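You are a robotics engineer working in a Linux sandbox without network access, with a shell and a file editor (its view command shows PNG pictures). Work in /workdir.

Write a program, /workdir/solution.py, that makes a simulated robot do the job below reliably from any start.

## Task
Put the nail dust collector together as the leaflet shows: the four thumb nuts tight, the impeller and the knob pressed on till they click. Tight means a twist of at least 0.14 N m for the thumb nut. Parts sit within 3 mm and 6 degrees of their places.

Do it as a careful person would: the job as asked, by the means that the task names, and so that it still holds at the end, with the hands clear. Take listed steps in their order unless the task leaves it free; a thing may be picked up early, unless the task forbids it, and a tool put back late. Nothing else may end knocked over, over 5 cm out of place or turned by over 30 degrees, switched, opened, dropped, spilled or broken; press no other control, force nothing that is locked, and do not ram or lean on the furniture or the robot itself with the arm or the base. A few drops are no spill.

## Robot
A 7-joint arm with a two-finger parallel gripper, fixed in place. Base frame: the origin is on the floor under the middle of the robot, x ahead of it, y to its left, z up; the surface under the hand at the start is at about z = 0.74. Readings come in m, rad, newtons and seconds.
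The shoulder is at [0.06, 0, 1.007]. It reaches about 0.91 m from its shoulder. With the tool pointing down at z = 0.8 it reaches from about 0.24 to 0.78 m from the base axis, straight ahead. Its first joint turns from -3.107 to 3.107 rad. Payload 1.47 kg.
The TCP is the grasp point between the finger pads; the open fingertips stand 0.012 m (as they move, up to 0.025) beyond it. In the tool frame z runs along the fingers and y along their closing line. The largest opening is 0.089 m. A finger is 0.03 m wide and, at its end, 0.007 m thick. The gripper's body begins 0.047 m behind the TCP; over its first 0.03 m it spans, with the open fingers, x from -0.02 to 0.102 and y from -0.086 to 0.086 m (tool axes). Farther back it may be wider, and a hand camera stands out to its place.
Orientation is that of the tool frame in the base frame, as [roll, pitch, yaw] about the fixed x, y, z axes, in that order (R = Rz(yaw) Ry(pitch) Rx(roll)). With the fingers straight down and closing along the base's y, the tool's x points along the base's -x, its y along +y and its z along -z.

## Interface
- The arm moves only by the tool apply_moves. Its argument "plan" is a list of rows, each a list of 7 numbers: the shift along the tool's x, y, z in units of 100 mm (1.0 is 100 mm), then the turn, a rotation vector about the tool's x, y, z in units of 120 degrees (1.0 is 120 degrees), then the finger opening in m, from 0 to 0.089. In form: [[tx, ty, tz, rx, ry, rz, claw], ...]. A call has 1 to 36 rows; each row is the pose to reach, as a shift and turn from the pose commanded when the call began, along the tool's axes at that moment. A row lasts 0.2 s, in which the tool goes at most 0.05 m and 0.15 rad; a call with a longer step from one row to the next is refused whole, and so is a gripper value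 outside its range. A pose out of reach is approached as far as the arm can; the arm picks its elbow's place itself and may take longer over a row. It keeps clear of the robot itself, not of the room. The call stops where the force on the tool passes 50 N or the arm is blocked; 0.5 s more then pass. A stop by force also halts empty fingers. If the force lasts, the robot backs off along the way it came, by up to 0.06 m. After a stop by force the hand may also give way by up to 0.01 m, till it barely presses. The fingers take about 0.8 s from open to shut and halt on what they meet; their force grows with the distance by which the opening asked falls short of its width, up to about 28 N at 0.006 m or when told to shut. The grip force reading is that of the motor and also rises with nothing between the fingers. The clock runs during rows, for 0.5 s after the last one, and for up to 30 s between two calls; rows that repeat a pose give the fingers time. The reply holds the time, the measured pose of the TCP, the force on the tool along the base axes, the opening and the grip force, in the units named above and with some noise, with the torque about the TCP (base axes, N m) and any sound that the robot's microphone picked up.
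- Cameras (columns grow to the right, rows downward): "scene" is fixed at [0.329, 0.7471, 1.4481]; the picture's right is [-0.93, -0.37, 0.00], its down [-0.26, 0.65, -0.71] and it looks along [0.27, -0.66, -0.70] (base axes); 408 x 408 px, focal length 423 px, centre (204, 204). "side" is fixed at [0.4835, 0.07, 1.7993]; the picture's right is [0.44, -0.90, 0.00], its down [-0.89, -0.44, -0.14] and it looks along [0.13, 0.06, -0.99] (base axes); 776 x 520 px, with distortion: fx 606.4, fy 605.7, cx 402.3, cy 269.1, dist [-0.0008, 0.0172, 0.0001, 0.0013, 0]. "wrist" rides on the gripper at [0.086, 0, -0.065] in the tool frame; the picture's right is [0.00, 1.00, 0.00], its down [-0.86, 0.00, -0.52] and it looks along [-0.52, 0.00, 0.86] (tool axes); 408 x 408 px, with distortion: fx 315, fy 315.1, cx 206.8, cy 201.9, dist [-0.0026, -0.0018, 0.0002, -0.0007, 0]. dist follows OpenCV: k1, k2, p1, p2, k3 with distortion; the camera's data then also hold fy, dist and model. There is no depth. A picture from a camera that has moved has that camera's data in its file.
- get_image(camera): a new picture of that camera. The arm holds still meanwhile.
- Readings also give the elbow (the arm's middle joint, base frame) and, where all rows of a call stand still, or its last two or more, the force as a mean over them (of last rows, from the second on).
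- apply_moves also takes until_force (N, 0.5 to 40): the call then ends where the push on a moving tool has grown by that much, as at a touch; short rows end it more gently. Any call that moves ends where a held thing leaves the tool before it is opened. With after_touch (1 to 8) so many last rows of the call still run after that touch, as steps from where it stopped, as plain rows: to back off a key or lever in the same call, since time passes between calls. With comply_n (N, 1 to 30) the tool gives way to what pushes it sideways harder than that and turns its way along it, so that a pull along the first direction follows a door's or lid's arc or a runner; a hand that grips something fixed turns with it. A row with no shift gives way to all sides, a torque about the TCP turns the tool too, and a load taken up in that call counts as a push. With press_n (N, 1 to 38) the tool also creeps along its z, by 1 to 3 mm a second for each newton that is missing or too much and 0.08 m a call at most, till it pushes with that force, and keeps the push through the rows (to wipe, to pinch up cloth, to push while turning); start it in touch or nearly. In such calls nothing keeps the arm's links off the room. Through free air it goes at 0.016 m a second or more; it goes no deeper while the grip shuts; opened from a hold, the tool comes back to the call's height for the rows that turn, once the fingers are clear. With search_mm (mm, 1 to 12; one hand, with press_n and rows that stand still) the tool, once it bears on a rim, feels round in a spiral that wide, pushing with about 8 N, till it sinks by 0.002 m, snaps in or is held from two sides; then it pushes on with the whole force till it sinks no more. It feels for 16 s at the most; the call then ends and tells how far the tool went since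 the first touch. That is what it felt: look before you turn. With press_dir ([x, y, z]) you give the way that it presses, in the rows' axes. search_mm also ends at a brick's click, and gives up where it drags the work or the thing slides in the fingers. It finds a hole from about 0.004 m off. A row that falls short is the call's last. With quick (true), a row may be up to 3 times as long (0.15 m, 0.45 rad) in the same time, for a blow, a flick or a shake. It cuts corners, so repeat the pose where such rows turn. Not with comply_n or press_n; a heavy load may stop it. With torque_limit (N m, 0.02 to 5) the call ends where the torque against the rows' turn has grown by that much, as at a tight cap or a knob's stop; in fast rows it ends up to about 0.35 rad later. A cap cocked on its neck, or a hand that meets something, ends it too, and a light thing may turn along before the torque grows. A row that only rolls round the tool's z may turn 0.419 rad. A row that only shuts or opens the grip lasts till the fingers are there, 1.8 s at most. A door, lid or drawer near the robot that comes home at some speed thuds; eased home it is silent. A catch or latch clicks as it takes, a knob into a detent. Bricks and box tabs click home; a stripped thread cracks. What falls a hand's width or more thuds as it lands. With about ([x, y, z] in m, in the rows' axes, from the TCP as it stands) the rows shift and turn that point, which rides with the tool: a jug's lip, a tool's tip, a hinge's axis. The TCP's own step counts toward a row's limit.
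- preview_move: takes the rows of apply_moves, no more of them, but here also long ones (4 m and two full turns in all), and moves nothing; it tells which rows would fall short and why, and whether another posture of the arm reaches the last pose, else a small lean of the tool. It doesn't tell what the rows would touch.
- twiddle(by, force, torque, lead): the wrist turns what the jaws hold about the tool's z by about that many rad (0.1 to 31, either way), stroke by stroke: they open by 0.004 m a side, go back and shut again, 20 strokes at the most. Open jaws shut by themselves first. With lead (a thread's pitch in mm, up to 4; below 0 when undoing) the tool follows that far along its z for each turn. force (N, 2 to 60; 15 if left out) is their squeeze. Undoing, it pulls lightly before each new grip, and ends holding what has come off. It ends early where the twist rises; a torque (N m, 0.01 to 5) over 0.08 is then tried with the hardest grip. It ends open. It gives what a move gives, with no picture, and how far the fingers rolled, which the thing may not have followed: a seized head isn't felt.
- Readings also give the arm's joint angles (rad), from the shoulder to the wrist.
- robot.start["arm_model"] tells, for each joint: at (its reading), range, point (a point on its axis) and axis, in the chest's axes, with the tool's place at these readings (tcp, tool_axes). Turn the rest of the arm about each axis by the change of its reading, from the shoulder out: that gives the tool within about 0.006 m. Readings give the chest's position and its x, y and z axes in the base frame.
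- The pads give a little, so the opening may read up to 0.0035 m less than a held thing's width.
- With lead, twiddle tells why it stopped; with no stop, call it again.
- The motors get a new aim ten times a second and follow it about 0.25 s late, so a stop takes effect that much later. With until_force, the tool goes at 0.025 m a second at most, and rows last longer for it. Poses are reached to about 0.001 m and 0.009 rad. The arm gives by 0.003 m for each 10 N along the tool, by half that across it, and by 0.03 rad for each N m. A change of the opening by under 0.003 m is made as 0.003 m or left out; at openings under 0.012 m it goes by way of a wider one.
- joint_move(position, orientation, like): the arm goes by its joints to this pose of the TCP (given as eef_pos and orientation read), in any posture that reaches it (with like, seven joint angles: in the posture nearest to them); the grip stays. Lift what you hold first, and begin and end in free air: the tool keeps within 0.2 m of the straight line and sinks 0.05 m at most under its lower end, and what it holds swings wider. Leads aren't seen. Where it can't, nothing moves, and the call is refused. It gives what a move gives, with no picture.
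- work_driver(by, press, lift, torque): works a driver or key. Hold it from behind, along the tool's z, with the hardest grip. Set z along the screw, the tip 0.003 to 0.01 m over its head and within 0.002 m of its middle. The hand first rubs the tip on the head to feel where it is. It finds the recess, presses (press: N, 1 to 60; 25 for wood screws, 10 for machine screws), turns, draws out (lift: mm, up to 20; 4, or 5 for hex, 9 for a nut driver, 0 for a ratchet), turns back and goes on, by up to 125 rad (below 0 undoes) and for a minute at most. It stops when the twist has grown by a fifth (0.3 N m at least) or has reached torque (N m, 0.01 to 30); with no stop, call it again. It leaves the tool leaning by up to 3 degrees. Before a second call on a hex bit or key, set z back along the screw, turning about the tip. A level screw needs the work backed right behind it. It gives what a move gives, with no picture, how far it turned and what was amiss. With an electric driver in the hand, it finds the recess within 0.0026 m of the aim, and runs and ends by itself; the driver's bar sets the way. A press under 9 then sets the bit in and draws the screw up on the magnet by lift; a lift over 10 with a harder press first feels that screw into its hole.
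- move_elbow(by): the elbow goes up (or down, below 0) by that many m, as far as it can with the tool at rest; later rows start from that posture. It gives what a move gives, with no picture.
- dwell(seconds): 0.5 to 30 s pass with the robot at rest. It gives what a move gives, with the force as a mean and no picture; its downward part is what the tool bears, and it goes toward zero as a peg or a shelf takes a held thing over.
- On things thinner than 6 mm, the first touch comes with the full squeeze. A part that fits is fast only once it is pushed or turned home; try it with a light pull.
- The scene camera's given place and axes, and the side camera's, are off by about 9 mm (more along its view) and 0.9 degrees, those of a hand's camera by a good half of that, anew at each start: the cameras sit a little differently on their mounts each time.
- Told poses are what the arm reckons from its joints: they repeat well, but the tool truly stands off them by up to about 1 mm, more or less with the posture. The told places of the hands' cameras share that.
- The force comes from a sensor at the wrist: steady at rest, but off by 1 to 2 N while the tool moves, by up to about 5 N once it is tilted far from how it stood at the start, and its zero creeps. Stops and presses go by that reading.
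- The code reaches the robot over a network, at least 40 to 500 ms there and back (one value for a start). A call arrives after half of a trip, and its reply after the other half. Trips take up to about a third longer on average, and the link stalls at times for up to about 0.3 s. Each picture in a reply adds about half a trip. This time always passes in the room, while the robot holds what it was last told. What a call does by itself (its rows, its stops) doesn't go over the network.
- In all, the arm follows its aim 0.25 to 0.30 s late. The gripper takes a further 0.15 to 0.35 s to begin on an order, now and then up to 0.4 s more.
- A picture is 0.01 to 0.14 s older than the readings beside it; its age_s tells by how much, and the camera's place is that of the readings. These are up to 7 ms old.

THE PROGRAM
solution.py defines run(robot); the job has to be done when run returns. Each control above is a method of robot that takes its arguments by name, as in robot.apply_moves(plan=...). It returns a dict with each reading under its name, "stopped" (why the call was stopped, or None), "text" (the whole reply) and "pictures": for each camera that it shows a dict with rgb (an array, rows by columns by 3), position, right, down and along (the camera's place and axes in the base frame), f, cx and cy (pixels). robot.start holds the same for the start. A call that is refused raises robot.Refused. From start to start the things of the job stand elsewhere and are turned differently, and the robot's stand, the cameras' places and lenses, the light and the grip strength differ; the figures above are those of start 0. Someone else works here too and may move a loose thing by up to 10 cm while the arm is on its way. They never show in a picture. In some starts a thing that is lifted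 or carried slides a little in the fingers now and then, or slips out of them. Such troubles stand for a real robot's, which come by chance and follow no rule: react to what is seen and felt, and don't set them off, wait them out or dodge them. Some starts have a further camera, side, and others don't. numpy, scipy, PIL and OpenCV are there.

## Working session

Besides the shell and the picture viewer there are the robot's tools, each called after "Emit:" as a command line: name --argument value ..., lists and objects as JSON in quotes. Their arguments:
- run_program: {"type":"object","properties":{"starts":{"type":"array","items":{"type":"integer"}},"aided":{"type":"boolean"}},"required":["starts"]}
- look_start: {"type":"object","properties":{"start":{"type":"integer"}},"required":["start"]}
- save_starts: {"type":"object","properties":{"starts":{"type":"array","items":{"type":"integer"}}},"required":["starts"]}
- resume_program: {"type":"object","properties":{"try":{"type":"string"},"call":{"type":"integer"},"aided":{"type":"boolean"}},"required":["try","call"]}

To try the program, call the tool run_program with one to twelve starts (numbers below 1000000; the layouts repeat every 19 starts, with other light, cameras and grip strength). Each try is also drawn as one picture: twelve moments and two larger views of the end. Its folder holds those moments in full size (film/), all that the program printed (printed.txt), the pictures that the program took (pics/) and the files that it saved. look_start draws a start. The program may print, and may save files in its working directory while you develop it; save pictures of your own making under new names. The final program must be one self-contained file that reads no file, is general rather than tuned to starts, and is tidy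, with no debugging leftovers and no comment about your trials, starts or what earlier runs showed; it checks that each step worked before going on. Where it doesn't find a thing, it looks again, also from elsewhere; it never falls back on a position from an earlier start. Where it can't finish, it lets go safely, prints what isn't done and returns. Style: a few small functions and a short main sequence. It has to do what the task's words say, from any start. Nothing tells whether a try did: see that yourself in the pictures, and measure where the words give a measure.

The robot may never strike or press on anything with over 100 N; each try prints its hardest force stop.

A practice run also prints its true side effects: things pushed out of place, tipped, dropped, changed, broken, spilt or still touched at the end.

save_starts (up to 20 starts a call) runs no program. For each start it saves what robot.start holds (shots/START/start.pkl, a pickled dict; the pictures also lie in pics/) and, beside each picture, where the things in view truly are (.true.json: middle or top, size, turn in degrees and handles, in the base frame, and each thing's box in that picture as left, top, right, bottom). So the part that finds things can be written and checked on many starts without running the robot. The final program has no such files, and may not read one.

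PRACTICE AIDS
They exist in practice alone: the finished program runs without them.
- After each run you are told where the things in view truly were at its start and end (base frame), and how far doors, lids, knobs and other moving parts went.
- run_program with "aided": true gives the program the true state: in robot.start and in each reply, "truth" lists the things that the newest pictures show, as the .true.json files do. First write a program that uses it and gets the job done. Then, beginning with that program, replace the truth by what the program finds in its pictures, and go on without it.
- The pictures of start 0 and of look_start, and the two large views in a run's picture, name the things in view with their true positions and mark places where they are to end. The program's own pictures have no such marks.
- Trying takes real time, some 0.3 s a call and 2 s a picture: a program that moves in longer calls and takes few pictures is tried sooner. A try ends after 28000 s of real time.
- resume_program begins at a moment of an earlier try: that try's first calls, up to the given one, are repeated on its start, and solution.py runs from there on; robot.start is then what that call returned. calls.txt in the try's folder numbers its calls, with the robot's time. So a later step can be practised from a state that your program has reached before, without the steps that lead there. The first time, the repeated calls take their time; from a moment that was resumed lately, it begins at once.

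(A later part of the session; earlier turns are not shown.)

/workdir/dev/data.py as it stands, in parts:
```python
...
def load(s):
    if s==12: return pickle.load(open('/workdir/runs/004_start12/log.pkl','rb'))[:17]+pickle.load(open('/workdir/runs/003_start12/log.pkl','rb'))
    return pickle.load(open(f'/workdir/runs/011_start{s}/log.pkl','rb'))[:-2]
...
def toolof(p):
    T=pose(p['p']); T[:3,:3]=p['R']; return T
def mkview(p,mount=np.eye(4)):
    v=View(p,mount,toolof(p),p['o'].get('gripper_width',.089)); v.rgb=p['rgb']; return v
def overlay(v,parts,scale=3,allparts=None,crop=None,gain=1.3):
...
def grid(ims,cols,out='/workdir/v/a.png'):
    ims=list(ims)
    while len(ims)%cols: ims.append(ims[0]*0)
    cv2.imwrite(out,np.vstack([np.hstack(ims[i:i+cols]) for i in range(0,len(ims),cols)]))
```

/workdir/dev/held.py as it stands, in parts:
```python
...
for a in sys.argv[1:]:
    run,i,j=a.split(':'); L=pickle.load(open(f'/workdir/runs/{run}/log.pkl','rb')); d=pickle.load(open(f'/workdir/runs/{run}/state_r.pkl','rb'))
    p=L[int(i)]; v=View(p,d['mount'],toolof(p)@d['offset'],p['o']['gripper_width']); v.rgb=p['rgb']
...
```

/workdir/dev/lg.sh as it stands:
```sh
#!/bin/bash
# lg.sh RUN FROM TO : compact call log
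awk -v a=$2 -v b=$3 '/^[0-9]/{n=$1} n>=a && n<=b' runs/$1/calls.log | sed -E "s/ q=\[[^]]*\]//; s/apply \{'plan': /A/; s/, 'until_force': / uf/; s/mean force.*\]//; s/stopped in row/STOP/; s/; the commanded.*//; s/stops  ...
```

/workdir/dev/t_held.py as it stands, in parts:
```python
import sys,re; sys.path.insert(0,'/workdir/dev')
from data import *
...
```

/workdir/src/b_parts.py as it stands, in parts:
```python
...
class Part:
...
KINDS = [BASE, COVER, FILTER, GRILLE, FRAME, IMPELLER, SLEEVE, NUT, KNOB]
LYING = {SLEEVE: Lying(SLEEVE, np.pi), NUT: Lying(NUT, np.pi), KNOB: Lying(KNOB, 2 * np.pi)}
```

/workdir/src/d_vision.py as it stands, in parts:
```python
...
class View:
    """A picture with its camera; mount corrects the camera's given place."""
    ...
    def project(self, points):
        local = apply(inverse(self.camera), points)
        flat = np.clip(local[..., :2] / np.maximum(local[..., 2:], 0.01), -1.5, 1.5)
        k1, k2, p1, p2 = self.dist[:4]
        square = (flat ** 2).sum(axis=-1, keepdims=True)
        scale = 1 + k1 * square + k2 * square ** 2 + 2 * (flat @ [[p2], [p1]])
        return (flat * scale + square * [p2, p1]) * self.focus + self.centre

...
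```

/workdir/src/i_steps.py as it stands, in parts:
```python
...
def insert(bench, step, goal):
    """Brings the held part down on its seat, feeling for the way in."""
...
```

```bash
cd /workdir; cat runs/019_start0/printed.txt | head; grep -n "^==\|^>>" runs/019_start0/calls.log | head -40;  dev/lg.sh 019_start0 149 200 190 | head -90
```

```text
r@15 Setback: the arm was stopped: stopped in row 23: the held thing left the tool; the commanded pose is now the measured one.
0@47 1@60 2@73 3@86 4@99 5@148 Setback: the arm was stopped: stopped in row 6: the held thing left the tool; the commanded pose is now the measured one.
Setback: the thumb nut does not sit right.
Setback: the thumb nut does not get tight.
Setback: the thumb nut does not get tight.
FAILED 6
end call 321 real 2682
16:== r call 15 t=40.8 real=100
25:>> Setback: the arm was stopped: stopped in row 23: the held thing left the tool; the commanded pose is now the measured one.
63:== 0 call 47 t=138.2 real=228
88:== 1 call 60 t=169.2 real=277
113:== 2 call 73 t=200.4 real=333
138:== 3 call 86 t=232.3 real=389
163:== 4 call 99 t=268.8 real=472
226:== 5 call 148 t=473.0 real=1089
234:>> Setback: the arm was stopped: stopped in row 6: the held thing left the tool; the commanded pose is now the measured one.
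286:>> Setback: the thumb nut does not sit right.
354:>> Setback: the thumb nut does not get tight.
422:>> Setback: the thumb nut does not get tight.
423:>> FAILED 6
428:>> end call 321 real 2682
149 A16 t=477.4 p=[0.5342,0.0967,0.8917] o=[-3.141,-0.002,0.269] F=[0.0,0.0,0.3] w=0.0888 
150 PIC 38
   fit#38 thumb 0.94 d=[-0.0,0.3,-0.0] r=[0.0,0.0,0.0] at=[0.5317,0.098,0.7536] truth[0.533,0.097,0.754] y-90.0 t0
151 A1 t=479.5 p=[0.5342,0.0967,0.8916] o=[-3.141,0.0,0.269] F=[-0.1,-0.1,0.5] w=0.0316 
152 A26 uf5 t=485.4 p=[0.5327,0.0979,0.7753] o=[-3.14,0.002,0.262] F=[-0.1,-0.1,0.3] w=0.0316 
153 A1 t=486.7 p=[0.5326,0.0979,0.7754] o=[-3.14,0.002,0.262] F=[-0.2,0.0,0.5] w=0.0241 
154 A15 t=488.5 p=[0.5324,0.0981,0.8532] o=[-3.141,0.002,0.262] F=[0.0,0.0,0.1] w=0.0 STOP 6: the held thing left the tool
>> Setback: the arm was stopped: STOP 6: the held thing left the tool
155 A3 t=489.8 p=[0.5323,0.0981,0.8532] o=[-3.14,0.002,0.262] F=[-0.1,-0.2,0.2] w=0.0 
156 A7 t=491.9 p=[0.5322,0.0981,0.8917] o=[-3.14,0.0,0.26] F=[0.0,-0.1,0.4] w=0.0 
157 A21 t=497.9 p=[0.6477,-0.1599,1.0902] o=[-3.14,-0.44,-0.265] F=[-0.2,0.0,0.2] w=0.0888 
158 PIC 39
159 A18 t=502.6 p=[0.6477,0.1,1.0905] o=[3.136,-0.436,0.169] F=[-0.2,-0.3,0.3] w=0.0888 
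160 PIC 40
161 A17 t=506.9 p=[0.6485,0.3786,1.0899] o=[-3.135,-0.433,0.571] F=[-0.1,-0.1,0.4] w=0.0888 
162 PIC 41
163 A20 t=512.9 p=[0.5697,0.0843,0.892] o=[3.138,-0.001,0.664] F=[-0.1,-0.1,0.4] w=0.0888 
164 PIC 42
165 A13 t=516.5 p=[0.4865,0.02,0.8927] o=[3.136,-0.958,0.67] F=[-0.2,0.1,0.5] w=0.0888 
166 PIC 43
   inspect#43 thumb nut at [0.55,0.07,0.747] -> Kind [0.5477,0.0693,0.754] y0 t0 truth[0.549,0.068,0.754] y137.0 t180 0s
167 A14 t=520.9 p=[0.5489,0.0712,0.8914] o=[-3.14,-0.002,0.784] F=[-0.2,-0.1,0.3] w=0.0888 
168 PIC 44
   fit#44 thumb 0.76 d=[0.2,-0.1,-0.0] r=[0.0,0.0,0.0] at=[0.5478,0.0693,0.754] truth[0.549,0.068,0.754] y137.0 t180
169 A1 t=522.9 p=[0.5487,0.071,0.8916] o=[-3.14,-0.002,0.784] F=[0.0,-0.1,0.2] w=0.0316 
170 A26 uf5 t=528.9 p=[0.5493,0.0695,0.776] o=[-3.14,-0.002,0.784] F=[-0.1,-0.2,0.6] w=0.0316 
171 A1 t=530.4 p=[0.5492,0.0695,0.7761] o=[-3.14,-0.002,0.784] F=[-0.2,-0.1,0.6] w=0.0224 
172 A18 t=534.7 p=[0.6763,0.0801,0.8911] o=[-3.14,-0.002,0.011] F=[-0.2,0.0,0.2] w=0.0224 
173 PIC 45
   fit#45 thumb 0.65 d=[-0.1,0.2,0.1] r=[0.0,0.0,0.0] at=[0.675,0.0805,0.8691] truth[0.675,0.08,0.869] y92.0 t180
   fit#45 thumb 0.67 d=[-0.1,0.2,0.1] r=[0.0,0.0,0.0] at=[0.675,0.0805,0.8692] truth[0.675,0.08,0.869] y92.0 t180
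   fit#45 thumb 0.67 d=[-0.1,0.2,0.1] r=[0.0,0.0,0.0] at=[0.675,0.0805,0.8692] truth[0.675,0.08,0.869] y92.0 t180
   fit#45 base 0.83 d=[-0.4,-0.1,-0.3] r=[0.0,0.0,0.0] at=[0.7155,0.1032,0.7809] truth[0.717,0.103,0.782] y-89.0 t0
174 A9 uf5 t=537.6 p=[0.6757,0.079,0.8531] o=[-3.14,-0.002,0.011] F=[-0.3,-0.3,0.2] w=0.0224 
175 PIC 46
   fit#46 thumb 0.65 d=[-0.2,0.4,0.1] r=[0.0,0.0,0.0] at=[0.6741,0.0798,0.8312] truth[0.675,0.079,0.831] y92.0 t180
   fit#46 thumb 0.65 d=[-0.1,0.4,0.2] r=[0.0,0.0,0.0] at=[0.6742,0.0798,0.8313] truth[0.675,0.079,0.831] y92.0 t180
   fit#46 thumb 0.65 d=[-0.1,0.4,0.2] r=[0.0,0.0,0.0] at=[0.6742,0.0798,0.8313] truth[0.675,0.079,0.831] y92.0 t180
   fit#46 base 0.78 d=[0.1,0.2,0.1] r=[0.0,0.0,-0.0] at=[0.7156,0.1034,0.781] truth[0.717,0.103,0.782] y-89.0 t0
176 A21 uf3 t=540.4 p=[0.6761,0.0793,0.8443] o=[-3.14,-0.002,0.011] F=[-0.1,-0.1,1.0] w=0.0224 STOP 9
177 PIC 47
   fit#47 thumb 0.65 d=[0.1,-0.2,-0.2] r=[0.0,0.0,0.0] at=[0.6747,0.0799,0.8222] truth[0.675,0.079,0.822] y92.0 t180
   fit#47 thumb 0.65 d=[-0.0,-0.2,-0.4] r=[0.0,0.0,0.0] at=[0.6745,0.0799,0.8221] truth[0.675,0.079,0.822] y92.0 t180
   fit#47 thumb 0.65 d=[-0.0,-0.2,-0.4] r=[0.0,0.0,0.0] at=[0.6745,0.0799,0.8221] truth[0.675,0.079,0.822] y92.0 t180
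   fit#47 base 0.90 d=[0.4,-0.1,0.1] r=[0.0,0.0,0.2] at=[0.716,0.1033,0.7811] truth[0.717,0.103,0.782] y-89.0 t0
178 A3 t=542.1 p=[0.6758,0.0792,0.8535] o=[-3.14,-0.002,0.011] F=[-0.3,-0.1,-0.1] w=0.0224 
179 A2 uf5 t=543.2 p=[0.676,0.0782,0.8531] o=[-3.14,-0.002,0.011] F=[-0.2,-0.1,-0.1] w=0.0224 
180 PIC 48
   fit#48 thumb 0.63 d=[0.1,0.3,-0.1] r=[0.0,0.0,0.0] at=[0.6747,0.0791,0.8309] truth[0.675,0.078,0.831] y91.0 t180
   fit#48 thumb 0.64 d=[0.0,0.3,-0.2] r=[0.0,0.0,0.0] at=[0.6746,0.079,0.8308] truth[0.675,0.078,0.831] y91.0 t180
   fit#48 thumb 0.64 d=[0.0,0.3,-0.2] r=[0.0,0.0,0.0] at=[0.6746,0.079,0.8308] truth[0.675,0.078,0.831] y91.0 t180
   fit#48 base 0.79 d=[-0.0,0.3,-0.1] r=[0.0,0.0,-0.1] at=[0.716,0.1036,0.7811] truth[0.717,0.103,0.782] y-89.0 t0
181 A20 uf3 t=546.1 p=[0.6761,0.0793,0.8442] o=[-3.14,-0.002,0.011] F=[-0.1,-0.1,1.1] w=0.0224 STOP 9
182 A18 uf3 t=550.4 p=[0.6773,0.0789,0.8338] o=[3.135,-0.005,0.011] F=[0.0,-0.2,0.3] w=0.0224 
183 A1 t=551.7 p=[0.6773,0.0789,0.8338] o=[3.135,-0.005,0.011] F=[-0.2,-0.2,0.5] w=0.0316 
184 A6 t=553.7 p=[0.6772,0.079,0.8689] o=[3.135,-0.005,0.011] F=[-0.2,-0.3,0.2] w=0.0316 
185 PIC 49
   fit#49 base 0.79 d=[-0.1,-0.3,-0.2] r=[0.0,0.0,-0.1] at=[0.7159,0.1034,0.7809] truth[0.717,0.103,0.782] y-89.0 t0
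   fit#49 thumb 0.70 d=[0.3,-0.2,-2.7] r=[0.0,0.0,0.0] at=[0.6764,0.0794,0.8089] truth[0.676,0.079,0.811] y90.0 t180
>> Setback: the thumb nut does not sit right.
186 A3 t=555.4 p=[0.6773,0.0789,0.8691] o=[3.135,-0.005,0.011] F=[-0.1,-0.3,0.4] w=0.0316 
187 A4 t=556.9 p=[0.6773,0.0788,0.8921] o=[3.135,-0.007,0.01] F=[-0.3,-0.4,0.7] w=0.0316 
188 A18 t=562.1 p=[0.6483,-0.1595,1.0903] o=[3.14,-0.428,-0.262] F=[-0.2,-0.2,0.3] w=0.0888 
189 PIC 50
190 A18 t=566.7 p=[0.6483,0.0993,1.0905] o=[3.138,-0.436,0.169] F=[-0.2,-0.5,0.5] w=0.0888 
191 PIC 51
192 A17 t=571.0 p=[0.6483,0.3791,1.0904] o=[-3.142,-0.438,0.574] F=[-0.3,-0.1,0.6] w=0.0888 
193 PIC 52
194 A20 t=577.0 p=[0.6911,0.09,0.8907] o=[-3.14,0.004,0.646] F=[-0.3,-0.2,0.6] w=0.0888 
195 PIC 53
196 A13 t=580.5 p=[0.6078,0.027,0.8931] o=[-3.136,-0.963,0.639] F=[-0.3,0.0,0.7] w=0.0888 
197 PIC 54
   inspect#54 thumb nut at [0.672,0.076,0.747] -> Kind [0.6755,0.0802,0.8087] y0 t0 truth[0.676,0.079,0.811] y90.0 t180 0s
198 A22 t=587.7 p=[0.6756,0.0821,0.8909] o=[-3.14,0.002,1.442] F=[-0.4,-0.3,0.5] w=0.0319 
199 A12 uf5 t=590.8 p=[0.6753,0.0816,0.8328] o=[-3.14,0.002,1.442] F=[0.0,-0.3,0.8] w=0.0319 
200 A21,'torque_limit': 0.2 t=596.4 p=[0.6761,0.0781,0.8326] o=[-3.136,-0.004,-1.184] F=[3.8,-1.8,1.1] w=0.0224 
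```

```bash
cd /workdir; cat > /tmp/crop.py <<'EOF'
import sys; sys.path.insert(0,'/workdir/dev')
from data import *
N={k.name:k for k in KINDS}|{k.name+'_L':k for k in LYING.values()}
ims=[]
size=int(sys.argv[1]); cols=int(sys.argv[2])
cache={}
for a in sys.argv[3:]:
    run,i,j=a.split(':')
    if run not in cache: cache[run]=(pickle.load(open(f'/workdir/runs/{run}/log.pkl','rb')),pickle.load(open(f'/workdir/runs/{run}/state_r.pkl','rb')))
    L,d=cache[run]
    p=L[int(i)]; v=View(p,d['mount'],toolof(p)@d['offset'],p['o']['gripper_width'])
    if j.isdigit(): n,T=p['fits'][int(j)]; c=Part(N[n],T).middle
    else: c=np.array(eval(j))
    uv=v.project(c)
    im=cv2.getRectSubPix(p['rgb'],(size,size),tuple(map(float,uv.round())))
    im=cv2.resize(im[::-1,::-1,::-1],(400,400),interpolation=cv2.INTER_CUBIC); im=np.clip(im*1.3,0,255).astype(np.uint8)
    cv2.putText(im,a[4:],(4,14),0,0.45,(255,255,255))
    ims.append(im)
grid(ims,cols)
EOF
cp /tmp/crop.py dev/crop.py; rm -f v/a.png; python dev/crop.py 60 4 019_start0:38:0 019_start0:44:0 019_start0:42:0.5477,0.0693,0.754 019_start0:43:0.5477,0.0693,0.754 019_start0:45:0 019_start0:34:0 019_start0:49:1 019_start0:36:1
```

```text
(no output)
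```

View /workdir/v/a.png

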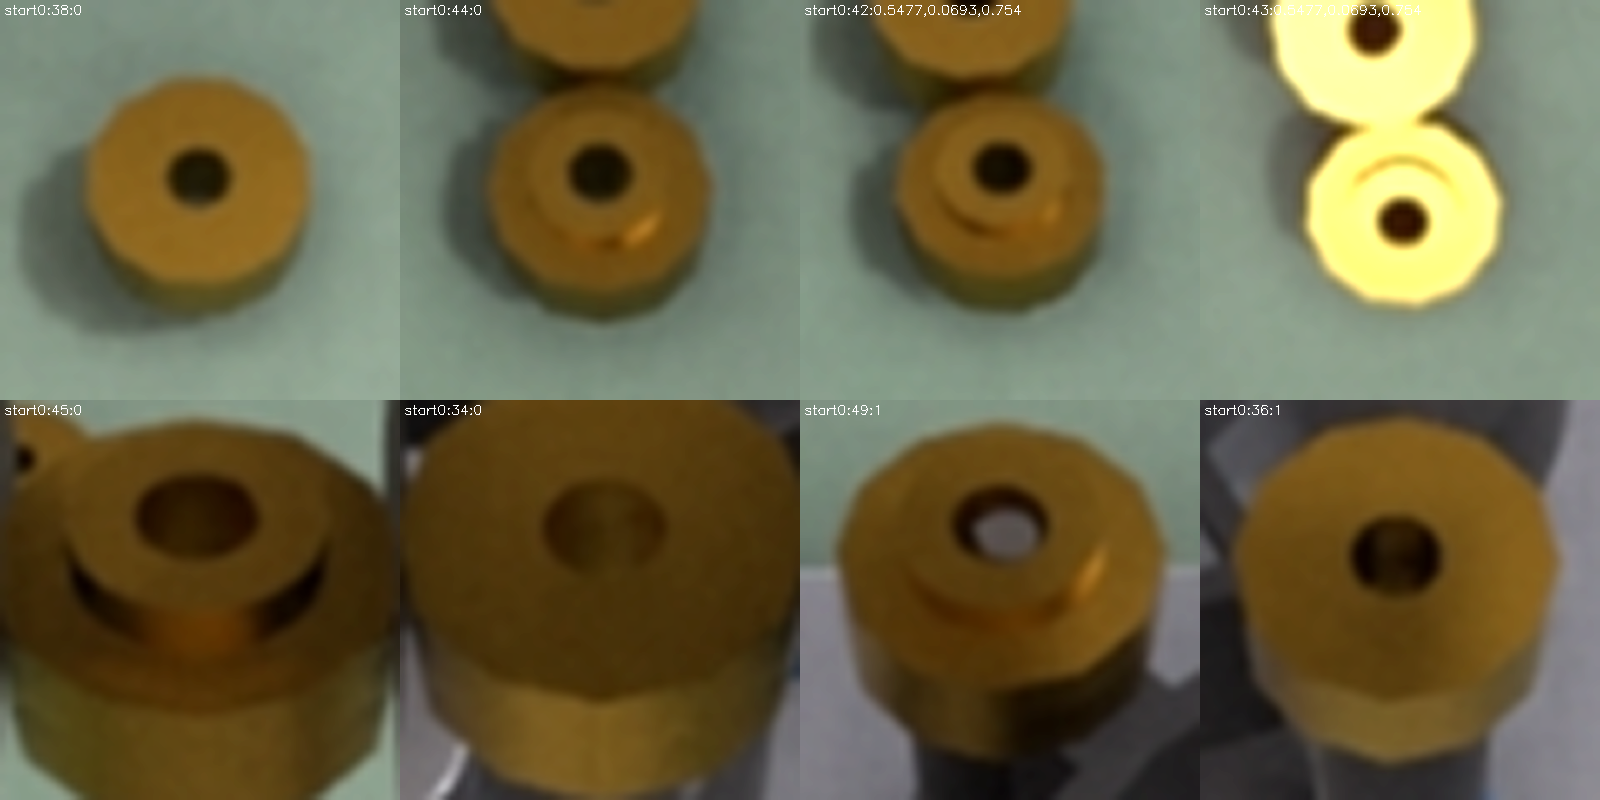

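```bash
cd /workdir; dev/lg.sh 019_start12 430 470 190 | head -80
```

```text
430 A20 t=1565.6 p=[0.5797,-0.0265,0.9049] o=[-3.142,0.002,-1.569] F=[-0.3,-0.2,0.3] w=0.089 
431 PIC 93
   fit#93 knob 0.98 d=[0.3,0.0,-0.0] r=[0.0,0.0,0.0] at=[0.5807,-0.0257,0.7557] truth[0.581,-0.028,0.756] y-20.0 t0
432 A1 t=1568.1 p=[0.5798,-0.0261,0.9049] o=[3.141,0.001,-1.567] F=[-0.3,-0.2,0.2] w=0.0333 
433 A30 uf5 t=1575.0 p=[0.5789,-0.0259,0.7755] o=[3.141,0.001,-1.567] F=[-0.3,-0.3,0.6] w=0.0333 
434 A1 t=1576.5 p=[0.5789,-0.0259,0.7757] o=[3.141,0.001,-1.567] F=[-0.4,-0.2,0.5] w=0.0253 
435 A28 t=1583.0 p=[0.5786,0.0346,0.9056] o=[3.14,-0.002,0.021] F=[-0.7,-0.2,0.2] w=0.0253 
436 PIC 94
   fit#94 knob 0.98 d=[1.1,-0.3,-0.6] r=[-0.0,0.0,0.0] at=[0.5796,0.0359,0.8851] truth[0.581,0.035,0.886] y71.0 t0
   fit#94 knob 0.98 d=[0.6,-0.2,-1.1] r=[-0.0,0.0,0.0] at=[0.5791,0.036,0.8846] truth[0.581,0.035,0.886] y71.0 t0
   fit#94 knob 0.98 d=[0.6,-0.2,-1.1] r=[-0.0,0.0,0.0] at=[0.5791,0.036,0.8846] truth[0.581,0.035,0.886] y71.0 t0
   fit#94 cover 0.76 d=[0.3,-0.5,-0.2] r=[0.0,0.0,-0.1] at=[0.6076,0.1062,0.8107] truth[0.608,0.105,0.811] y-89.0 t0
437 A2 uf5 t=1585.1 p=[0.578,0.0339,0.9011] o=[3.14,-0.003,0.019] F=[-0.4,-0.3,0.7] w=0.0253 
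438 PIC 95
   fit#95 knob 0.95 d=[0.3,0.2,0.2] r=[0.0,0.0,0.0] at=[0.5793,0.0353,0.8808] truth[0.58,0.034,0.882] y71.0 t0
   fit#95 knob 0.95 d=[0.4,0.2,0.3] r=[0.0,0.0,0.0] at=[0.5794,0.0353,0.8809] truth[0.58,0.034,0.882] y71.0 t0
   fit#95 knob 0.95 d=[0.4,0.2,0.3] r=[0.0,0.0,0.0] at=[0.5794,0.0353,0.8809] truth[0.58,0.034,0.882] y71.0 t0
   fit#95 cover 0.84 d=[0.1,0.2,-0.3] r=[0.0,-0.0,-0.0] at=[0.6077,0.1064,0.8104] truth[0.608,0.105,0.811] y-89.0 t0
439 A24 uf3 t=1589.5 p=[0.5771,0.0343,0.8882] o=[3.14,-0.002,0.019] F=[-1.1,0.2,0.9] w=0.0253 STOP 14
440 A8 uf5 t=1591.1 p=[0.5774,0.0341,0.8882] o=[3.14,-0.002,0.019] F=[-0.4,-0.2,0.4] w=0.0253 STOP 4
441 A8 uf8 t=1592.8 p=[0.5775,0.0343,0.8882] o=[3.142,-0.002,0.019] F=[-1.1,0.4,0.6] w=0.0253 STOP 5
442 PIC 96
   fit#96 knob 0.90 d=[0.2,-0.2,0.4] r=[0.0,0.0,0.0] at=[0.579,0.0356,0.8683] truth[0.579,0.034,0.869] y71.0 t1
   fit#96 knob 0.90 d=[0.4,-0.2,0.7] r=[0.0,0.0,0.0] at=[0.5792,0.0356,0.8686] truth[0.579,0.034,0.869] y71.0 t1
   fit#96 knob 0.90 d=[0.4,-0.2,0.7] r=[0.0,0.0,0.0] at=[0.5792,0.0356,0.8686] truth[0.579,0.034,0.869] y71.0 t1
   fit#96 cover 0.84 d=[-1.7,-0.1,0.1] r=[0.0,-0.0,0.1] at=[0.606,0.1063,0.8106] truth[0.608,0.105,0.811] y-89.0 t0
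443 A4 t=1595.2 p=[0.5778,0.0345,0.901] o=[3.14,-0.003,0.019] F=[-0.4,-0.5,0.4] w=0.0253 
444 A2 uf5 t=1596.5 p=[0.5756,0.0345,0.8997] o=[3.142,-0.002,0.019] F=[-0.5,-0.2,0.0] w=0.0253 
445 PIC 97
   fit#97 knob 0.90 d=[0.2,0.1,0.4] r=[0.0,0.0,0.0] at=[0.5773,0.0359,0.8802] truth[0.578,0.035,0.881] y71.0 t1
   fit#97 knob 0.90 d=[0.4,0.1,0.6] r=[0.0,0.0,0.0] at=[0.5775,0.0359,0.8804] truth[0.578,0.035,0.881] y71.0 t1
   fit#97 knob 0.90 d=[0.4,0.1,0.6] r=[0.0,0.0,0.0] at=[0.5775,0.0359,0.8804] truth[0.578,0.035,0.881] y71.0 t1
   fit#97 cover 1.00 d=[-0.6,0.0,0.1] r=[0.0,0.0,0.0] at=[0.6054,0.1064,0.8107] truth[0.608,0.105,0.811] y-89.0 t0
446 A23 uf3 t=1600.1 p=[0.5751,0.0343,0.8894] o=[3.14,-0.002,0.019] F=[0.4,-0.8,0.5] w=0.0253 STOP 10
447 A23 uf3 t=1604.3 p=[0.5758,0.0346,0.882] o=[3.14,-0.003,0.019] F=[-0.4,-0.2,1.1] w=0.0253 STOP 17
448 A4 uf5 t=1605.9 p=[0.5762,0.0345,0.882] o=[3.14,-0.002,0.019] F=[-0.6,0.1,1.1] w=0.0253 STOP 4
449 A4 uf8 t=1607.9 p=[0.5759,0.0347,0.882] o=[-3.141,-0.007,0.02] F=[-0.6,0.2,1.4] w=0.0253 STOP 4
450 A1 t=1609.4 p=[0.5761,0.0346,0.8819] o=[-3.141,-0.007,0.02] F=[-0.4,0.2,0.6] w=0.0339 
451 A6 t=1611.5 p=[0.5758,0.0342,0.9166] o=[-3.141,-0.007,0.02] F=[-0.5,0.0,0.6] w=0.0339 
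452 PIC 98
   fit#98 cover 0.79 d=[0.8,-0.2,-0.1] r=[-0.0,-0.0,-0.2] at=[0.6062,0.1062,0.8106] truth[0.607,0.105,0.811] y-89.0 t0
   fit#98 knob 0.86 d=[0.8,-0.5,0.4] r=[0.0,0.0,0.0] at=[0.5785,0.0357,0.8629] truth[0.578,0.035,0.863] y71.0 t0
>> Setback: the knob does not sit right.
453 A3 t=1613.6 p=[0.5758,0.0341,0.9164] o=[-3.141,-0.007,0.02] F=[-0.5,-0.3,0.6] w=0.0339 
454 A1 t=1614.7 p=[0.5758,0.0341,0.9164] o=[-3.141,-0.007,0.02] F=[-0.5,-0.4,0.5] w=0.0339 
455 A17 t=1619.8 p=[0.5513,-0.1581,1.0906] o=[3.138,-0.433,-0.312] F=[-0.5,-0.3,0.6] w=0.089 
456 PIC 99
457 A21 t=1625.4 p=[0.5532,0.101,1.0902] o=[3.138,-0.433,0.197] F=[-0.3,-0.5,1.2] w=0.089 
458 PIC 100
459 A19 t=1630.7 p=[0.5535,0.3793,1.0912] o=[-3.141,-0.433,0.656] F=[-0.2,-0.3,1.2] w=0.089 
460 PIC 101
461 A27 t=1637.9 p=[0.5858,-0.0042,0.9047] o=[-3.138,0.0,-0.508] F=[-0.4,-0.1,0.9] w=0.089 
462 PIC 102
463 A13 t=1642.7 p=[0.4927,0.0471,0.9074] o=[-3.131,-0.958,-0.509] F=[0.0,-0.5,1.2] w=0.089 
464 PIC 103
   inspect#103 knob at [0.565,0.009,0.748] -> None 1s
465 A15 t=1647.6 p=[0.6019,0.0968,0.9056] o=[3.14,0.002,-0.319] F=[-0.5,0.0,0.5] w=0.089 
466 PIC 104
467 A13 t=1651.8 p=[0.501,0.1311,0.9072] o=[3.142,-0.962,-0.32] F=[0.2,-0.2,0.8] w=0.089 
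468 PIC 105
   inspect#105 knob at [0.579,0.107,0.748] -> None 1s
469 A36 t=1661.0 p=[0.3512,0.4743,0.9053] o=[3.142,-0.012,2.005] F=[-0.6,-0.3,0.7] w=0.089 
470 A3 t=1662.5 p=[0.3448,0.4788,0.9062] o=[3.14,-0.005,2.04] F=[-0.8,0.0,0.5] w=0.089 
```

```bash
cd /workdir; cat dev/fits.py; rm -f v/a.png; python dev/fits.py 019_start12 "[94,95,96,97]" 2 2
```

```text
import sys; sys.path.insert(0,'/workdir/dev')
from data import *
run=sys.argv[1]; L=pickle.load(open(run+'/log.pkl','rb')); N={k.name:k for k in KINDS}
st=sorted(glob.glob(run+'/state_*.pkl')) or [sys.argv[5]]
M=pickle.load(open(st[0],'rb'))['mount']
sc=float(sys.argv[4]) if len(sys.argv)>4 else 1.8
ims=[]
for i in eval(sys.argv[2]):
    F=L[i].get('fits',[]); F=[f for j,f in enumerate(F) if not any(g[0]==f[0] for g in F[j+1:])]
    im=overlay(mkview(L[i],M),[Part(N[n],T) for n,T in F],sc); cv2.putText(im,f"{i} {L[i]['name']}",(3,im.shape[0]-5),0,.5,(0,255,255)); ims.append(im)
grid(ims,int(sys.argv[3]))Traceback (most recent call last):
  File "/workdir/dev/fits.py", line 3, in <module>
    run=sys.argv[1]; L=pickle.load(open(run+'/log.pkl','rb')); N={k.name:k for k in KINDS}
                                   ~~~~^^^^^^^^^^^^^^^^^^^^^
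FileNotFoundError: [Errno 2] No such file or directory: '019_start12/log.pkl'
```

View /workdir/v/a.png

```text
The path /workdir/v/a.png does not exist. Please provide a valid path.
```

```bash
cd /workdir; rm -f v/a.png; python dev/fits.py runs/019_start12 "[94,95,96,97]" 2 2
```

```text
(no output)
```

View /workdir/v/a.png

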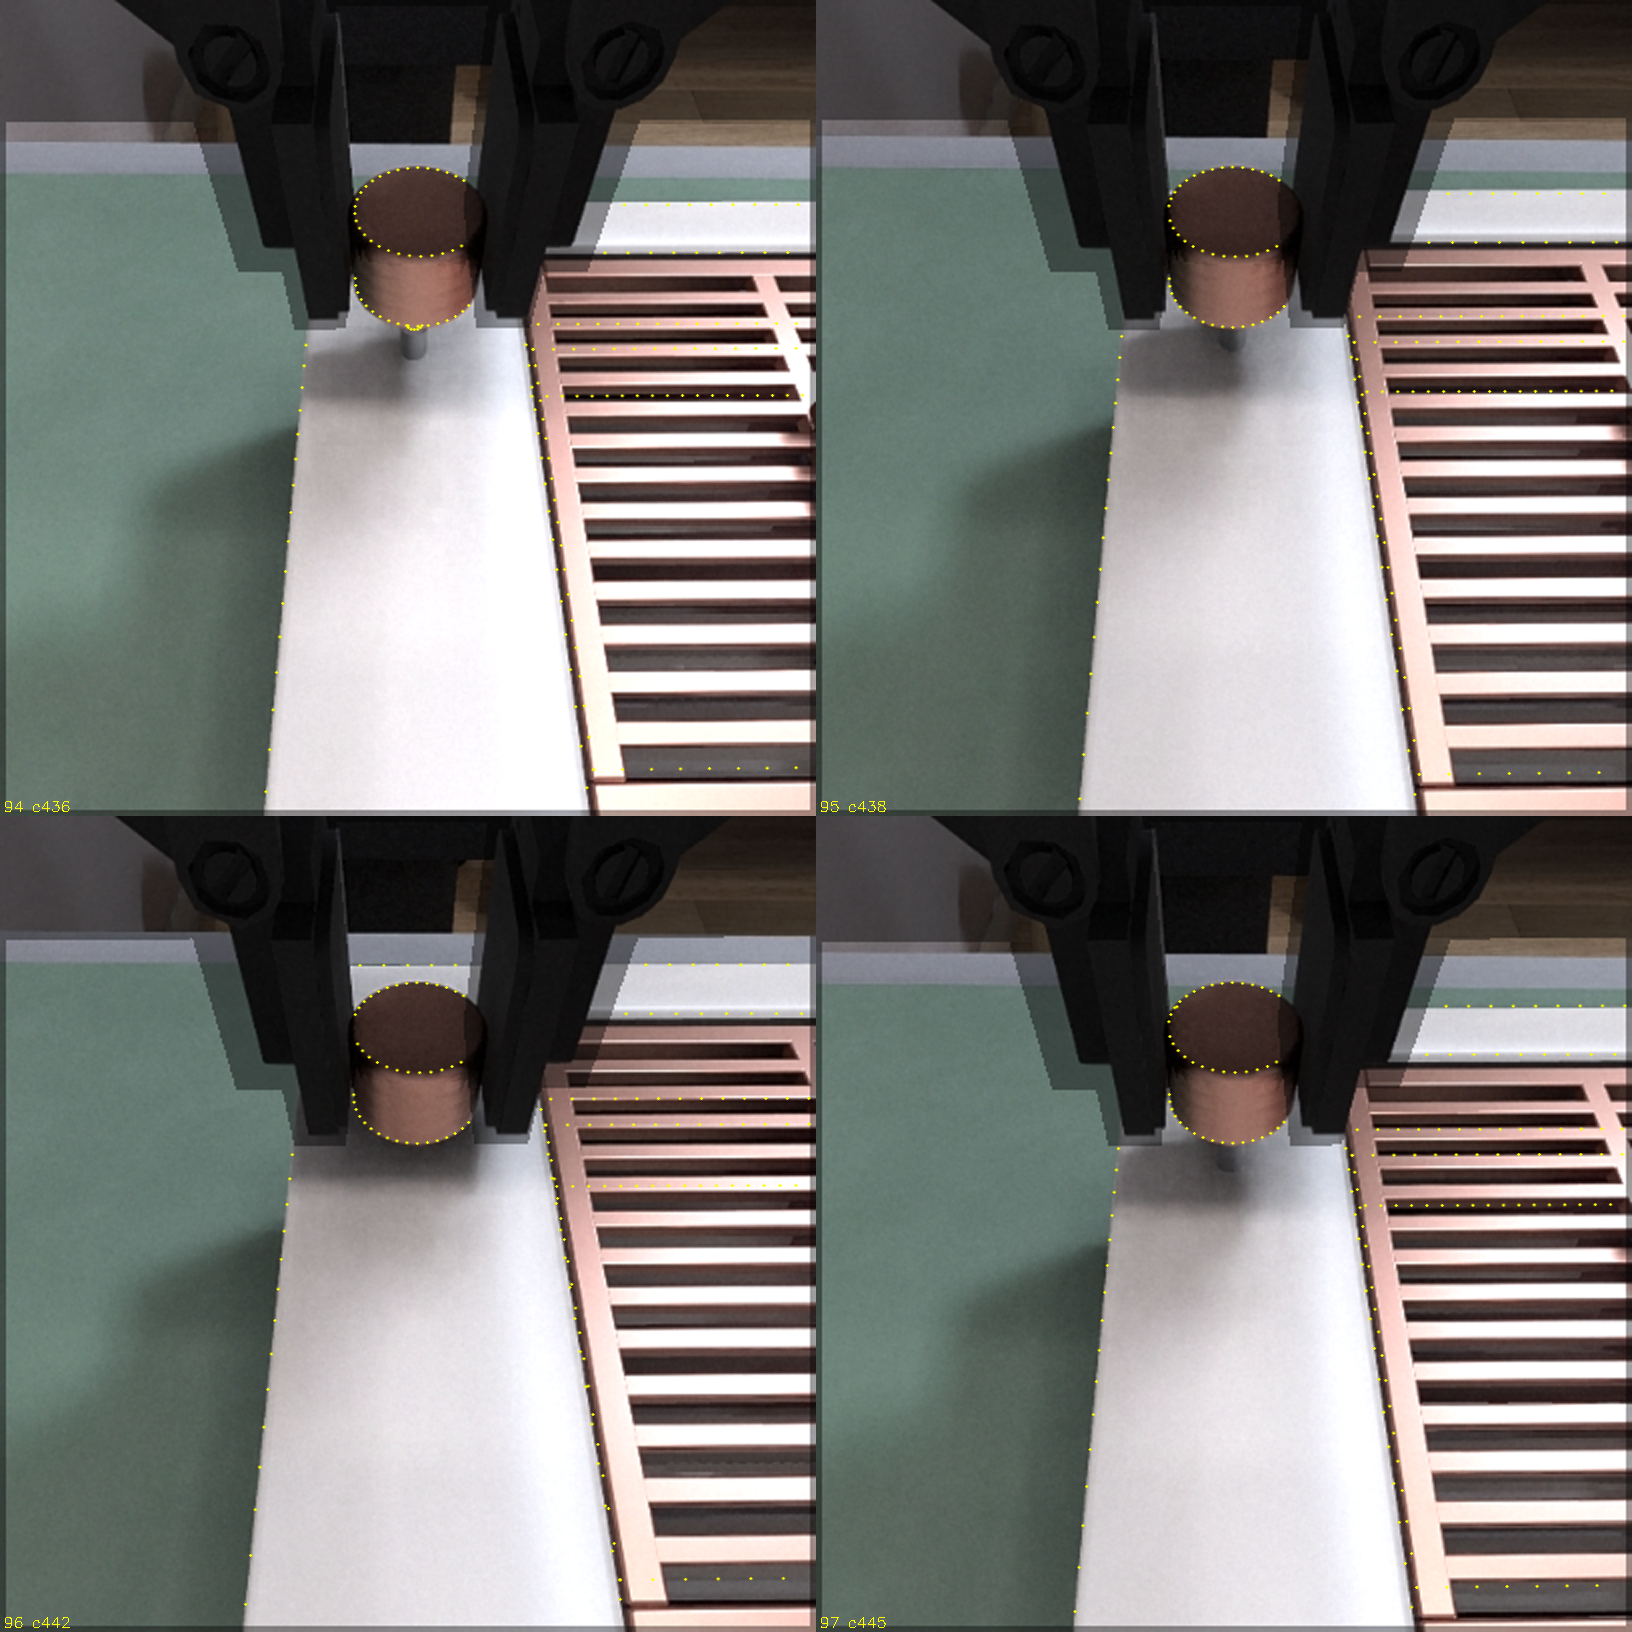

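```bash
cd /workdir; dev/lg.sh 019_start12 470 515 170 | grep -v "PIC" | head -60; grep -h "inspect#" runs/019_start*/calls.log | cut -c1-170 | grep -v None | head -70
```

```text
470 A3 t=1662.5 p=[0.3448,0.4788,0.9062] o=[3.14,-0.005,2.04] F=[-0.8,0.0,0.5] w=0.089 
472 A13 t=1666.5 p=[0.3933,0.3846,0.9068] o=[3.141,-0.956,2.044] F=[-0.6,0.5,-0.1] w=0.089 
   inspect#107 knob at [0.355,0.457,0.748] -> Lying [0.2975,0.5286,0.7438] y-1 t0 truth[0.578,0.035,0.863] y71.0 t0 1s
474 A36 t=1676.1 p=[0.3072,0.527,0.9063] o=[3.138,0.004,-0.017] F=[-0.3,-0.2,0.4] w=0.089 
   fit#108 knob 0.53 d=[4.2,0.1,-0.0] r=[-0.0,-0.1,-0.1] at=[0.3017,0.5288,0.7437] truth[0.578,0.035,0.863] y71.0 t0
476 A1 t=1678.3 p=[0.3071,0.5269,0.9062] o=[3.138,0.004,-0.017] F=[-0.2,-0.3,0.6] w=0.0333 
477 A35 uf5 t=1686.2 p=[0.3113,0.5277,0.7585] o=[3.141,-0.003,-0.017] F=[-0.9,-0.3,0.5] w=0.0333 
478 A1 t=1687.9 p=[0.3113,0.5277,0.7588] o=[3.141,-0.003,-0.017] F=[-0.9,-0.4,0.8] w=0.0 
>> Setback: the knob was not gripped.
479 A3 t=1689.4 p=[0.3113,0.5277,0.7588] o=[3.141,-0.003,-0.017] F=[-0.9,-0.3,0.4] w=0.0 
480 A25 t=1695.4 p=[0.3112,0.527,0.9064] o=[3.141,-0.005,-0.017] F=[-0.4,0.2,0.2] w=0.0 
481 A36 t=1704.5 p=[0.5915,0.0302,1.0414] o=[-3.133,-0.323,-0.238] F=[-0.5,-0.2,1.1] w=0.089 
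482 A18 t=1709.0 p=[0.5519,-0.1576,1.0904] o=[-3.14,-0.431,-0.307] F=[-0.1,-0.3,0.7] w=0.089 
484 A21 t=1714.7 p=[0.5529,0.1005,1.0898] o=[3.138,-0.436,0.206] F=[0.0,-0.2,0.8] w=0.089 
486 A19 t=1719.8 p=[0.5545,0.38,1.0906] o=[3.14,-0.435,0.651] F=[-0.3,-0.2,0.5] w=0.089 
488 A25 t=1726.9 p=[0.578,0.0308,0.9063] o=[3.14,-0.004,1.07] F=[-0.7,0.0,0.3] w=0.089 
490 A13 t=1731.0 p=[0.5271,-0.0623,0.9061] o=[-3.138,-0.96,1.063] F=[0.2,0.4,0.2] w=0.089 
   inspect#113 knob at [0.565,0.011,0.748] -> None 0s
492 A29 t=1738.5 p=[0.6016,0.0971,0.9058] o=[-3.14,-0.002,-0.324] F=[-0.3,-0.1,0.3] w=0.089 
494 A13 t=1742.5 p=[0.5007,0.1317,0.9071] o=[3.14,-0.954,-0.314] F=[0.2,-0.5,0.7] w=0.089 
   inspect#115 knob at [0.579,0.107,0.748] -> Lying [0.5795,0.0365,0.841] y151 t0 truth[0.578,0.035,0.863] y71.0 t0 0s
>> Setback: the knob is out of reach.
496 A3 t=1745.6 p=[0.5009,0.1315,0.907] o=[3.139,-0.953,-0.316] F=[0.2,-0.5,0.9] w=0.089 
497 A1 t=1746.8 p=[0.5009,0.1315,0.907] o=[3.139,-0.953,-0.316] F=[0.3,-0.4,1.1] w=0.089 
498 A25 t=1752.7 p=[0.5504,-0.1586,1.0904] o=[3.138,-0.442,-0.309] F=[0.0,-0.7,0.6] w=0.089 
500 A21 t=1758.3 p=[0.5523,0.1011,1.0905] o=[3.142,-0.438,0.206] F=[-0.2,-0.7,0.7] w=0.089 
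502 A19 t=1763.6 p=[0.5541,0.3793,1.0905] o=[3.14,-0.435,0.653] F=[0.1,-0.4,0.2] w=0.089 
504 A26 t=1770.7 p=[0.5892,0.0191,0.9057] o=[-3.139,-0.004,0.541] F=[-0.1,-0.5,0.4] w=0.089 
506 A13 t=1774.7 p=[0.4977,-0.0346,0.906] o=[-3.14,-0.958,0.535] F=[0.3,-0.3,1.0] w=0.089 
   inspect#120 knob at [0.567,0.009,0.748] -> None 0s
508 A23 t=1780.9 p=[0.6017,0.097,0.9063] o=[3.141,-0.002,-0.316] F=[-0.9,-0.3,0.4] w=0.089 
510 A13 t=1784.9 p=[0.5009,0.1317,0.9067] o=[-3.141,-0.958,-0.319] F=[0.3,-0.8,1.1] w=0.089 
   inspect#122 knob at [0.579,0.107,0.748] -> Lying [0.5797,0.0368,0.8413] y152 t0 truth[0.578,0.035,0.863] y71.0 t0 1s
>> Setback: the knob is out of reach.
>> FAILED 13
512 A3 t=1788.2 p=[0.501,0.1316,0.9067] o=[3.14,-0.958,-0.319] F=[0.3,-0.8,1.1] w=0.089 
513 A1 t=1789.4 p=[0.5011,0.1315,0.9067] o=[3.14,-0.958,-0.319] F=[0.2,-0.8,1.2] w=0.089 
514 A14 t=1793.0 p=[0.6006,0.1033,1.0849] o=[3.138,-0.438,0.194] F=[0.1,-0.6,0.8] w=0.089 
>> end call 515 real 3849
   inspect#12 sleeve at [0.714, 0.148, 0.747] -> Kind [0.7125, 0.1588, 0.7742] y0 t0 truth[0.714, 0.158, 0.774] y-141.0 t0 0s
   inspect#43 thumb nut at [0.55, 0.07, 0.747] -> Kind [0.5477, 0.0693, 0.754] y0 t0 truth[0.549, 0.068, 0.754] y137.0 t180 0s
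   inspect#54 thumb nut at [0.672, 0.076, 0.747] -> Kind [0.6755, 0.0802, 0.8087] y0 t0 truth[0.676, 0.079, 0.811] y90.0 t180 0s
   inspect#59 thumb nut at [0.67, 0.076, 0.747] -> Kind [0.6754, 0.0793, 0.8081] y0 t0 truth[0.676, 0.079, 0.811] y-68.0 t180 0s
   inspect#12 sleeve at [0.503, 0.379, 0.747] -> Lying [0.5016, 0.3773, 0.7569] y49 t0 truth[0.503, 0.375, 0.756] y139.0 t90 0s
   inspect#23 sleeve at [0.561, 0.287, 0.747] -> Kind [0.5642, 0.2752, 0.7744] y0 t0 truth[0.565, 0.275, 0.774] y-108.0 t0 0s
   inspect#37 sleeve at [0.645, 0.281, 0.747] -> Kind [0.6439, 0.2714, 0.7748] y0 t0 truth[0.645, 0.27, 0.774] y173.0 t0 0s
   inspect#47 sleeve at [0.573, 0.365, 0.747] -> Kind [0.5742, 0.3637, 0.7744] y0 t0 truth[0.575, 0.362, 0.774] y80.0 t0 0s
   inspect#18 sleeve at [0.6, 0.081, 0.748] -> Kind [0.6026, 0.072, 0.7748] y0 t0 truth[0.602, 0.071, 0.774] y-41.0 t180 0s
   inspect#64 thumb nut at [0.618, 0.167, 0.748] -> Kind [0.6231, 0.1611, 0.8145] y0 t0 truth[0.622, 0.16, 0.814] y34.0 t0 0s
   inspect#75 cover at [0.662, 0.423, 0.748] -> Kind [0.661, 0.4241, 0.7996] y-171 t0 truth[0.661, 0.423, 0.799] y-171.0 t0 17s
   inspect#81 cover at [0.662, 0.411, 0.748] -> Kind [0.663, 0.4105, 0.7993] y-174 t0 truth[0.663, 0.41, 0.799] y-174.0 t0 14s
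   inspect#93 filter at [0.688, -0.131, 0.748] -> Kind [0.6882, -0.133, 0.7573] y90 t0 truth[0.688, -0.134, 0.758] y-90.0 t0 5s
   inspect#116 knob at [0.424, -0.107, 0.748] -> Kind [0.4227, -0.1058, 0.7509] y0 t0 truth[0.422, -0.107, 0.748] y142.0 t180 1s
   inspect#122 knob at [0.428, -0.107, 0.748] -> Kind [0.4226, -0.1056, 0.7506] y0 t0 truth[0.422, -0.107, 0.748] y142.0 t180 1s
   inspect#128 knob at [0.428, -0.107, 0.748] -> Kind [0.4226, -0.1057, 0.7509] y0 t0 truth[0.422, -0.107, 0.748] y142.0 t180 1s
   inspect#12 sleeve at [0.511, 0.271, 0.748] -> Kind [0.5099, 0.2688, 0.754] y0 t0 truth[0.51, 0.268, 0.754] y-22.0 t0 0s
   inspect#55 thumb nut at [0.665, 0.077, 0.748] -> Kind [0.6557, 0.0803, 0.8125] y0 t0 truth[0.655, 0.079, 0.813] y68.0 t0 0s
   inspect#65 thumb nut at [0.565, 0.171, 0.748] -> Kind [0.5717, 0.1631, 0.8156] y0 t0 truth[0.571, 0.161, 0.815] y119.0 t0 0s
   inspect#70 thumb nut at [0.563, 0.171, 0.748] -> Kind [0.569, 0.1632, 0.8136] y0 t0 truth[0.568, 0.161, 0.814] y173.0 t0 1s
   inspect#75 thumb nut at [0.559, 0.171, 0.748] -> Kind [0.5663, 0.1622, 0.8127] y0 t0 truth[0.566, 0.161, 0.812] y133.0 t0 1s
   inspect#107 knob at [0.355, 0.457, 0.748] -> Lying [0.2975, 0.5286, 0.7438] y-1 t0 truth[0.578, 0.035, 0.863] y71.0 t0 1s
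   inspect#115 knob at [0.579, 0.107, 0.748] -> Lying [0.5795, 0.0365, 0.841] y151 t0 truth[0.578, 0.035, 0.863] y71.0 t0 0s
   inspect#122 knob at [0.579, 0.107, 0.748] -> Lying [0.5797, 0.0368, 0.8413] y152 t0 truth[0.578, 0.035, 0.863] y71.0 t0 1s
   inspect#72 knob at [0.73, 0.203, 0.748] -> Kind [0.7358, 0.2331, 0.8637] y0 t0 truth[0.735, 0.233, 0.863] y-75.0 t0 1s
   inspect#11 cover at [0.744, 0.524, 0.748] -> Kind [0.7432, 0.5238, 0.7982] y180 t4 truth[0.743, 0.523, 0.798] y180.0 t3 17s
   inspect#17 sleeve at [0.84, 0.182, 0.748] -> Lying [0.8426, 0.1886, 0.7493] y114 t0 truth[0.843, 0.188, 0.748] y-157.0 t90 0s
   inspect#29 sleeve at [0.582, 0.206, 0.748] -> Lying [0.5814, 0.2019, 0.7565] y87 t0 truth[0.581, 0.201, 0.756] y177.0 t90 0s
   inspect#40 sleeve at [0.674, 0.064, 0.748] -> Kind [0.6738, 0.0614, 0.754] y0 t0 truth[0.674, 0.061, 0.754] y-112.0 t0 0s
   inspect#46 sleeve at [0.676, -0.02, 0.748] -> Kind [0.6748, -0.0225, 0.7546] y0 t0 truth[0.675, -0.023, 0.754] y-25.0 t0 0s
   inspect#52 sleeve at [0.626, 0.302, 0.748] -> Kind [0.6245, 0.3017, 0.7547] y0 t0 truth[0.625, 0.3, 0.754] y83.0 t0 0s
   inspect#64 sleeve at [0.688, 0.042, 0.748] -> Kind [0.6883, 0.0403, 0.7542] y0 t0 truth[0.688, 0.04, 0.754] y-19.0 t0 0s
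   inspect#74 fan frame at [0.598, 0.472, 0.748] -> Kind [0.5959, 0.4723, 0.7604] y87 t0 truth[0.596, 0.471, 0.76] y87.0 t0 3s
   inspect#88 thumb nut at [0.362, 0.436, 0.748] -> Lying [0.3315, 0.5041, 0.8617] y151 t0 truth[0.533, 0.287, 0.754] y-90.0 t0 0s
   inspect#12 sleeve at [0.661, 0.195, 0.748] -> Kind [0.6592, 0.2069, 0.7742] y0 t0 truth[0.658, 0.208, 0.774] y-82.0 t0 1s
   inspect#22 sleeve at [0.627, 0.135, 0.748] -> Kind [0.6274, 0.1275, 0.7739] y0 t0 truth[0.627, 0.129, 0.774] y-100.0 t0 0s
   inspect#28 sleeve at [0.713, 0.127, 0.748] -> Kind [0.7095, 0.128, 0.7743] y0 t0 truth[0.709, 0.129, 0.774] y-143.0 t0 0s
   inspect#34 sleeve at [0.595, 0.209, 0.748] -> Kind [0.5974, 0.2177, 0.7745] y0 t0 truth[0.596, 0.219, 0.774] y-81.0 t0 0s
   inspect#44 fan frame at [0.683, 0.165, 0.748] -> Kind [0.6727, 0.1688, 0.8287] y0 t0 truth[0.672, 0.17, 0.829] y0.0 t0 4s
   inspect#75 thumb nut at [0.675, 0.111, 0.748] -> Lying [0.6645, 0.1166, 0.7795] y78 t0 truth[0.664, 0.118, 0.779] y167.0 t90 0s
   inspect#80 thumb nut at [0.665, 0.129, 0.748] -> Lying [0.6646, 0.1167, 0.7795] y78 t0 truth[0.664, 0.118, 0.779] y167.0 t90 1s
   inspect#12 sleeve at [0.718, 0.128, 0.747] -> Lying [0.7173, 0.1305, 0.7764] y108 t0 truth[0.718, 0.13, 0.776] y-162.0 t90 0s
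   inspect#24 sleeve at [0.582, 0.112, 0.747] -> Lying [0.5816, 0.1115, 0.7561] y18 t0 truth[0.582, 0.112, 0.756] y-168.0 t90 0s
   inspect#35 sleeve at [0.74, 0.156, 0.747] -> Lying [0.7381, 0.1574, 0.7767] y97 t0 truth[0.739, 0.157, 0.776] y4.0 t90 0s
   inspect#46 sleeve at [0.67, 0.11, 0.747] -> Lying [0.671, 0.1116, 0.7762] y131 t0 truth[0.671, 0.113, 0.776] y-176.0 t90 0s
   inspect#12 sleeve at [0.709, 0.204, 0.747] -> Kind [0.708, 0.2099, 0.7747] y0 t0 truth[0.709, 0.211, 0.774] y-89.0 t0 0s
   inspect#18 sleeve at [0.597, 0.15, 0.747] -> Kind [0.5998, 0.137, 0.7748] y0 t0 truth[0.601, 0.138, 0.774] y53.0 t0 0s
   inspect#28 sleeve at [0.685, 0.136, 0.747] -> Kind [0.6843, 0.1361, 0.7745] y0 t0 truth[0.685, 0.137, 0.774] y54.0 t0 0s
   inspect#38 sleeve at [0.623, 0.216, 0.747] -> Kind [0.6254, 0.2111, 0.7743] y0 t0 truth[0.627, 0.212, 0.774] y-29.0 t0 0s
   inspect#44 fan frame at [0.647, 0.218, 0.747] -> Kind [0.6492, 0.2168, 0.7899] y-2 t11 truth[0.65, 0.217, 0.789] y178.0 t11 4s
   inspect#62 thumb nut at [0.621, 0.124, 0.747] -> Kind [0.6262, 0.1293, 0.8171] y0 t0 truth[0.627, 0.129, 0.817] y-112.0 t0 0s
   inspect#76 impeller at [0.535, 0.288, 0.747] -> Kind [0.5322, 0.2855, 0.7615] y0 t0 truth[0.533, 0.286, 0.761] y-97.0 t0 0s
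   inspect#46 thumb nut at [0.762, 0.219, 0.748] -> Kind [0.7529, 0.226, 0.8107] y0 t0 truth[0.753, 0.227, 0.811] y88.0 t0 0s
   inspect#56 thumb nut at [0.666, 0.317, 0.748] -> Kind [0.6707, 0.311, 0.8124] y0 t0 truth[0.671, 0.312, 0.812] y22.0 t0 1s
```

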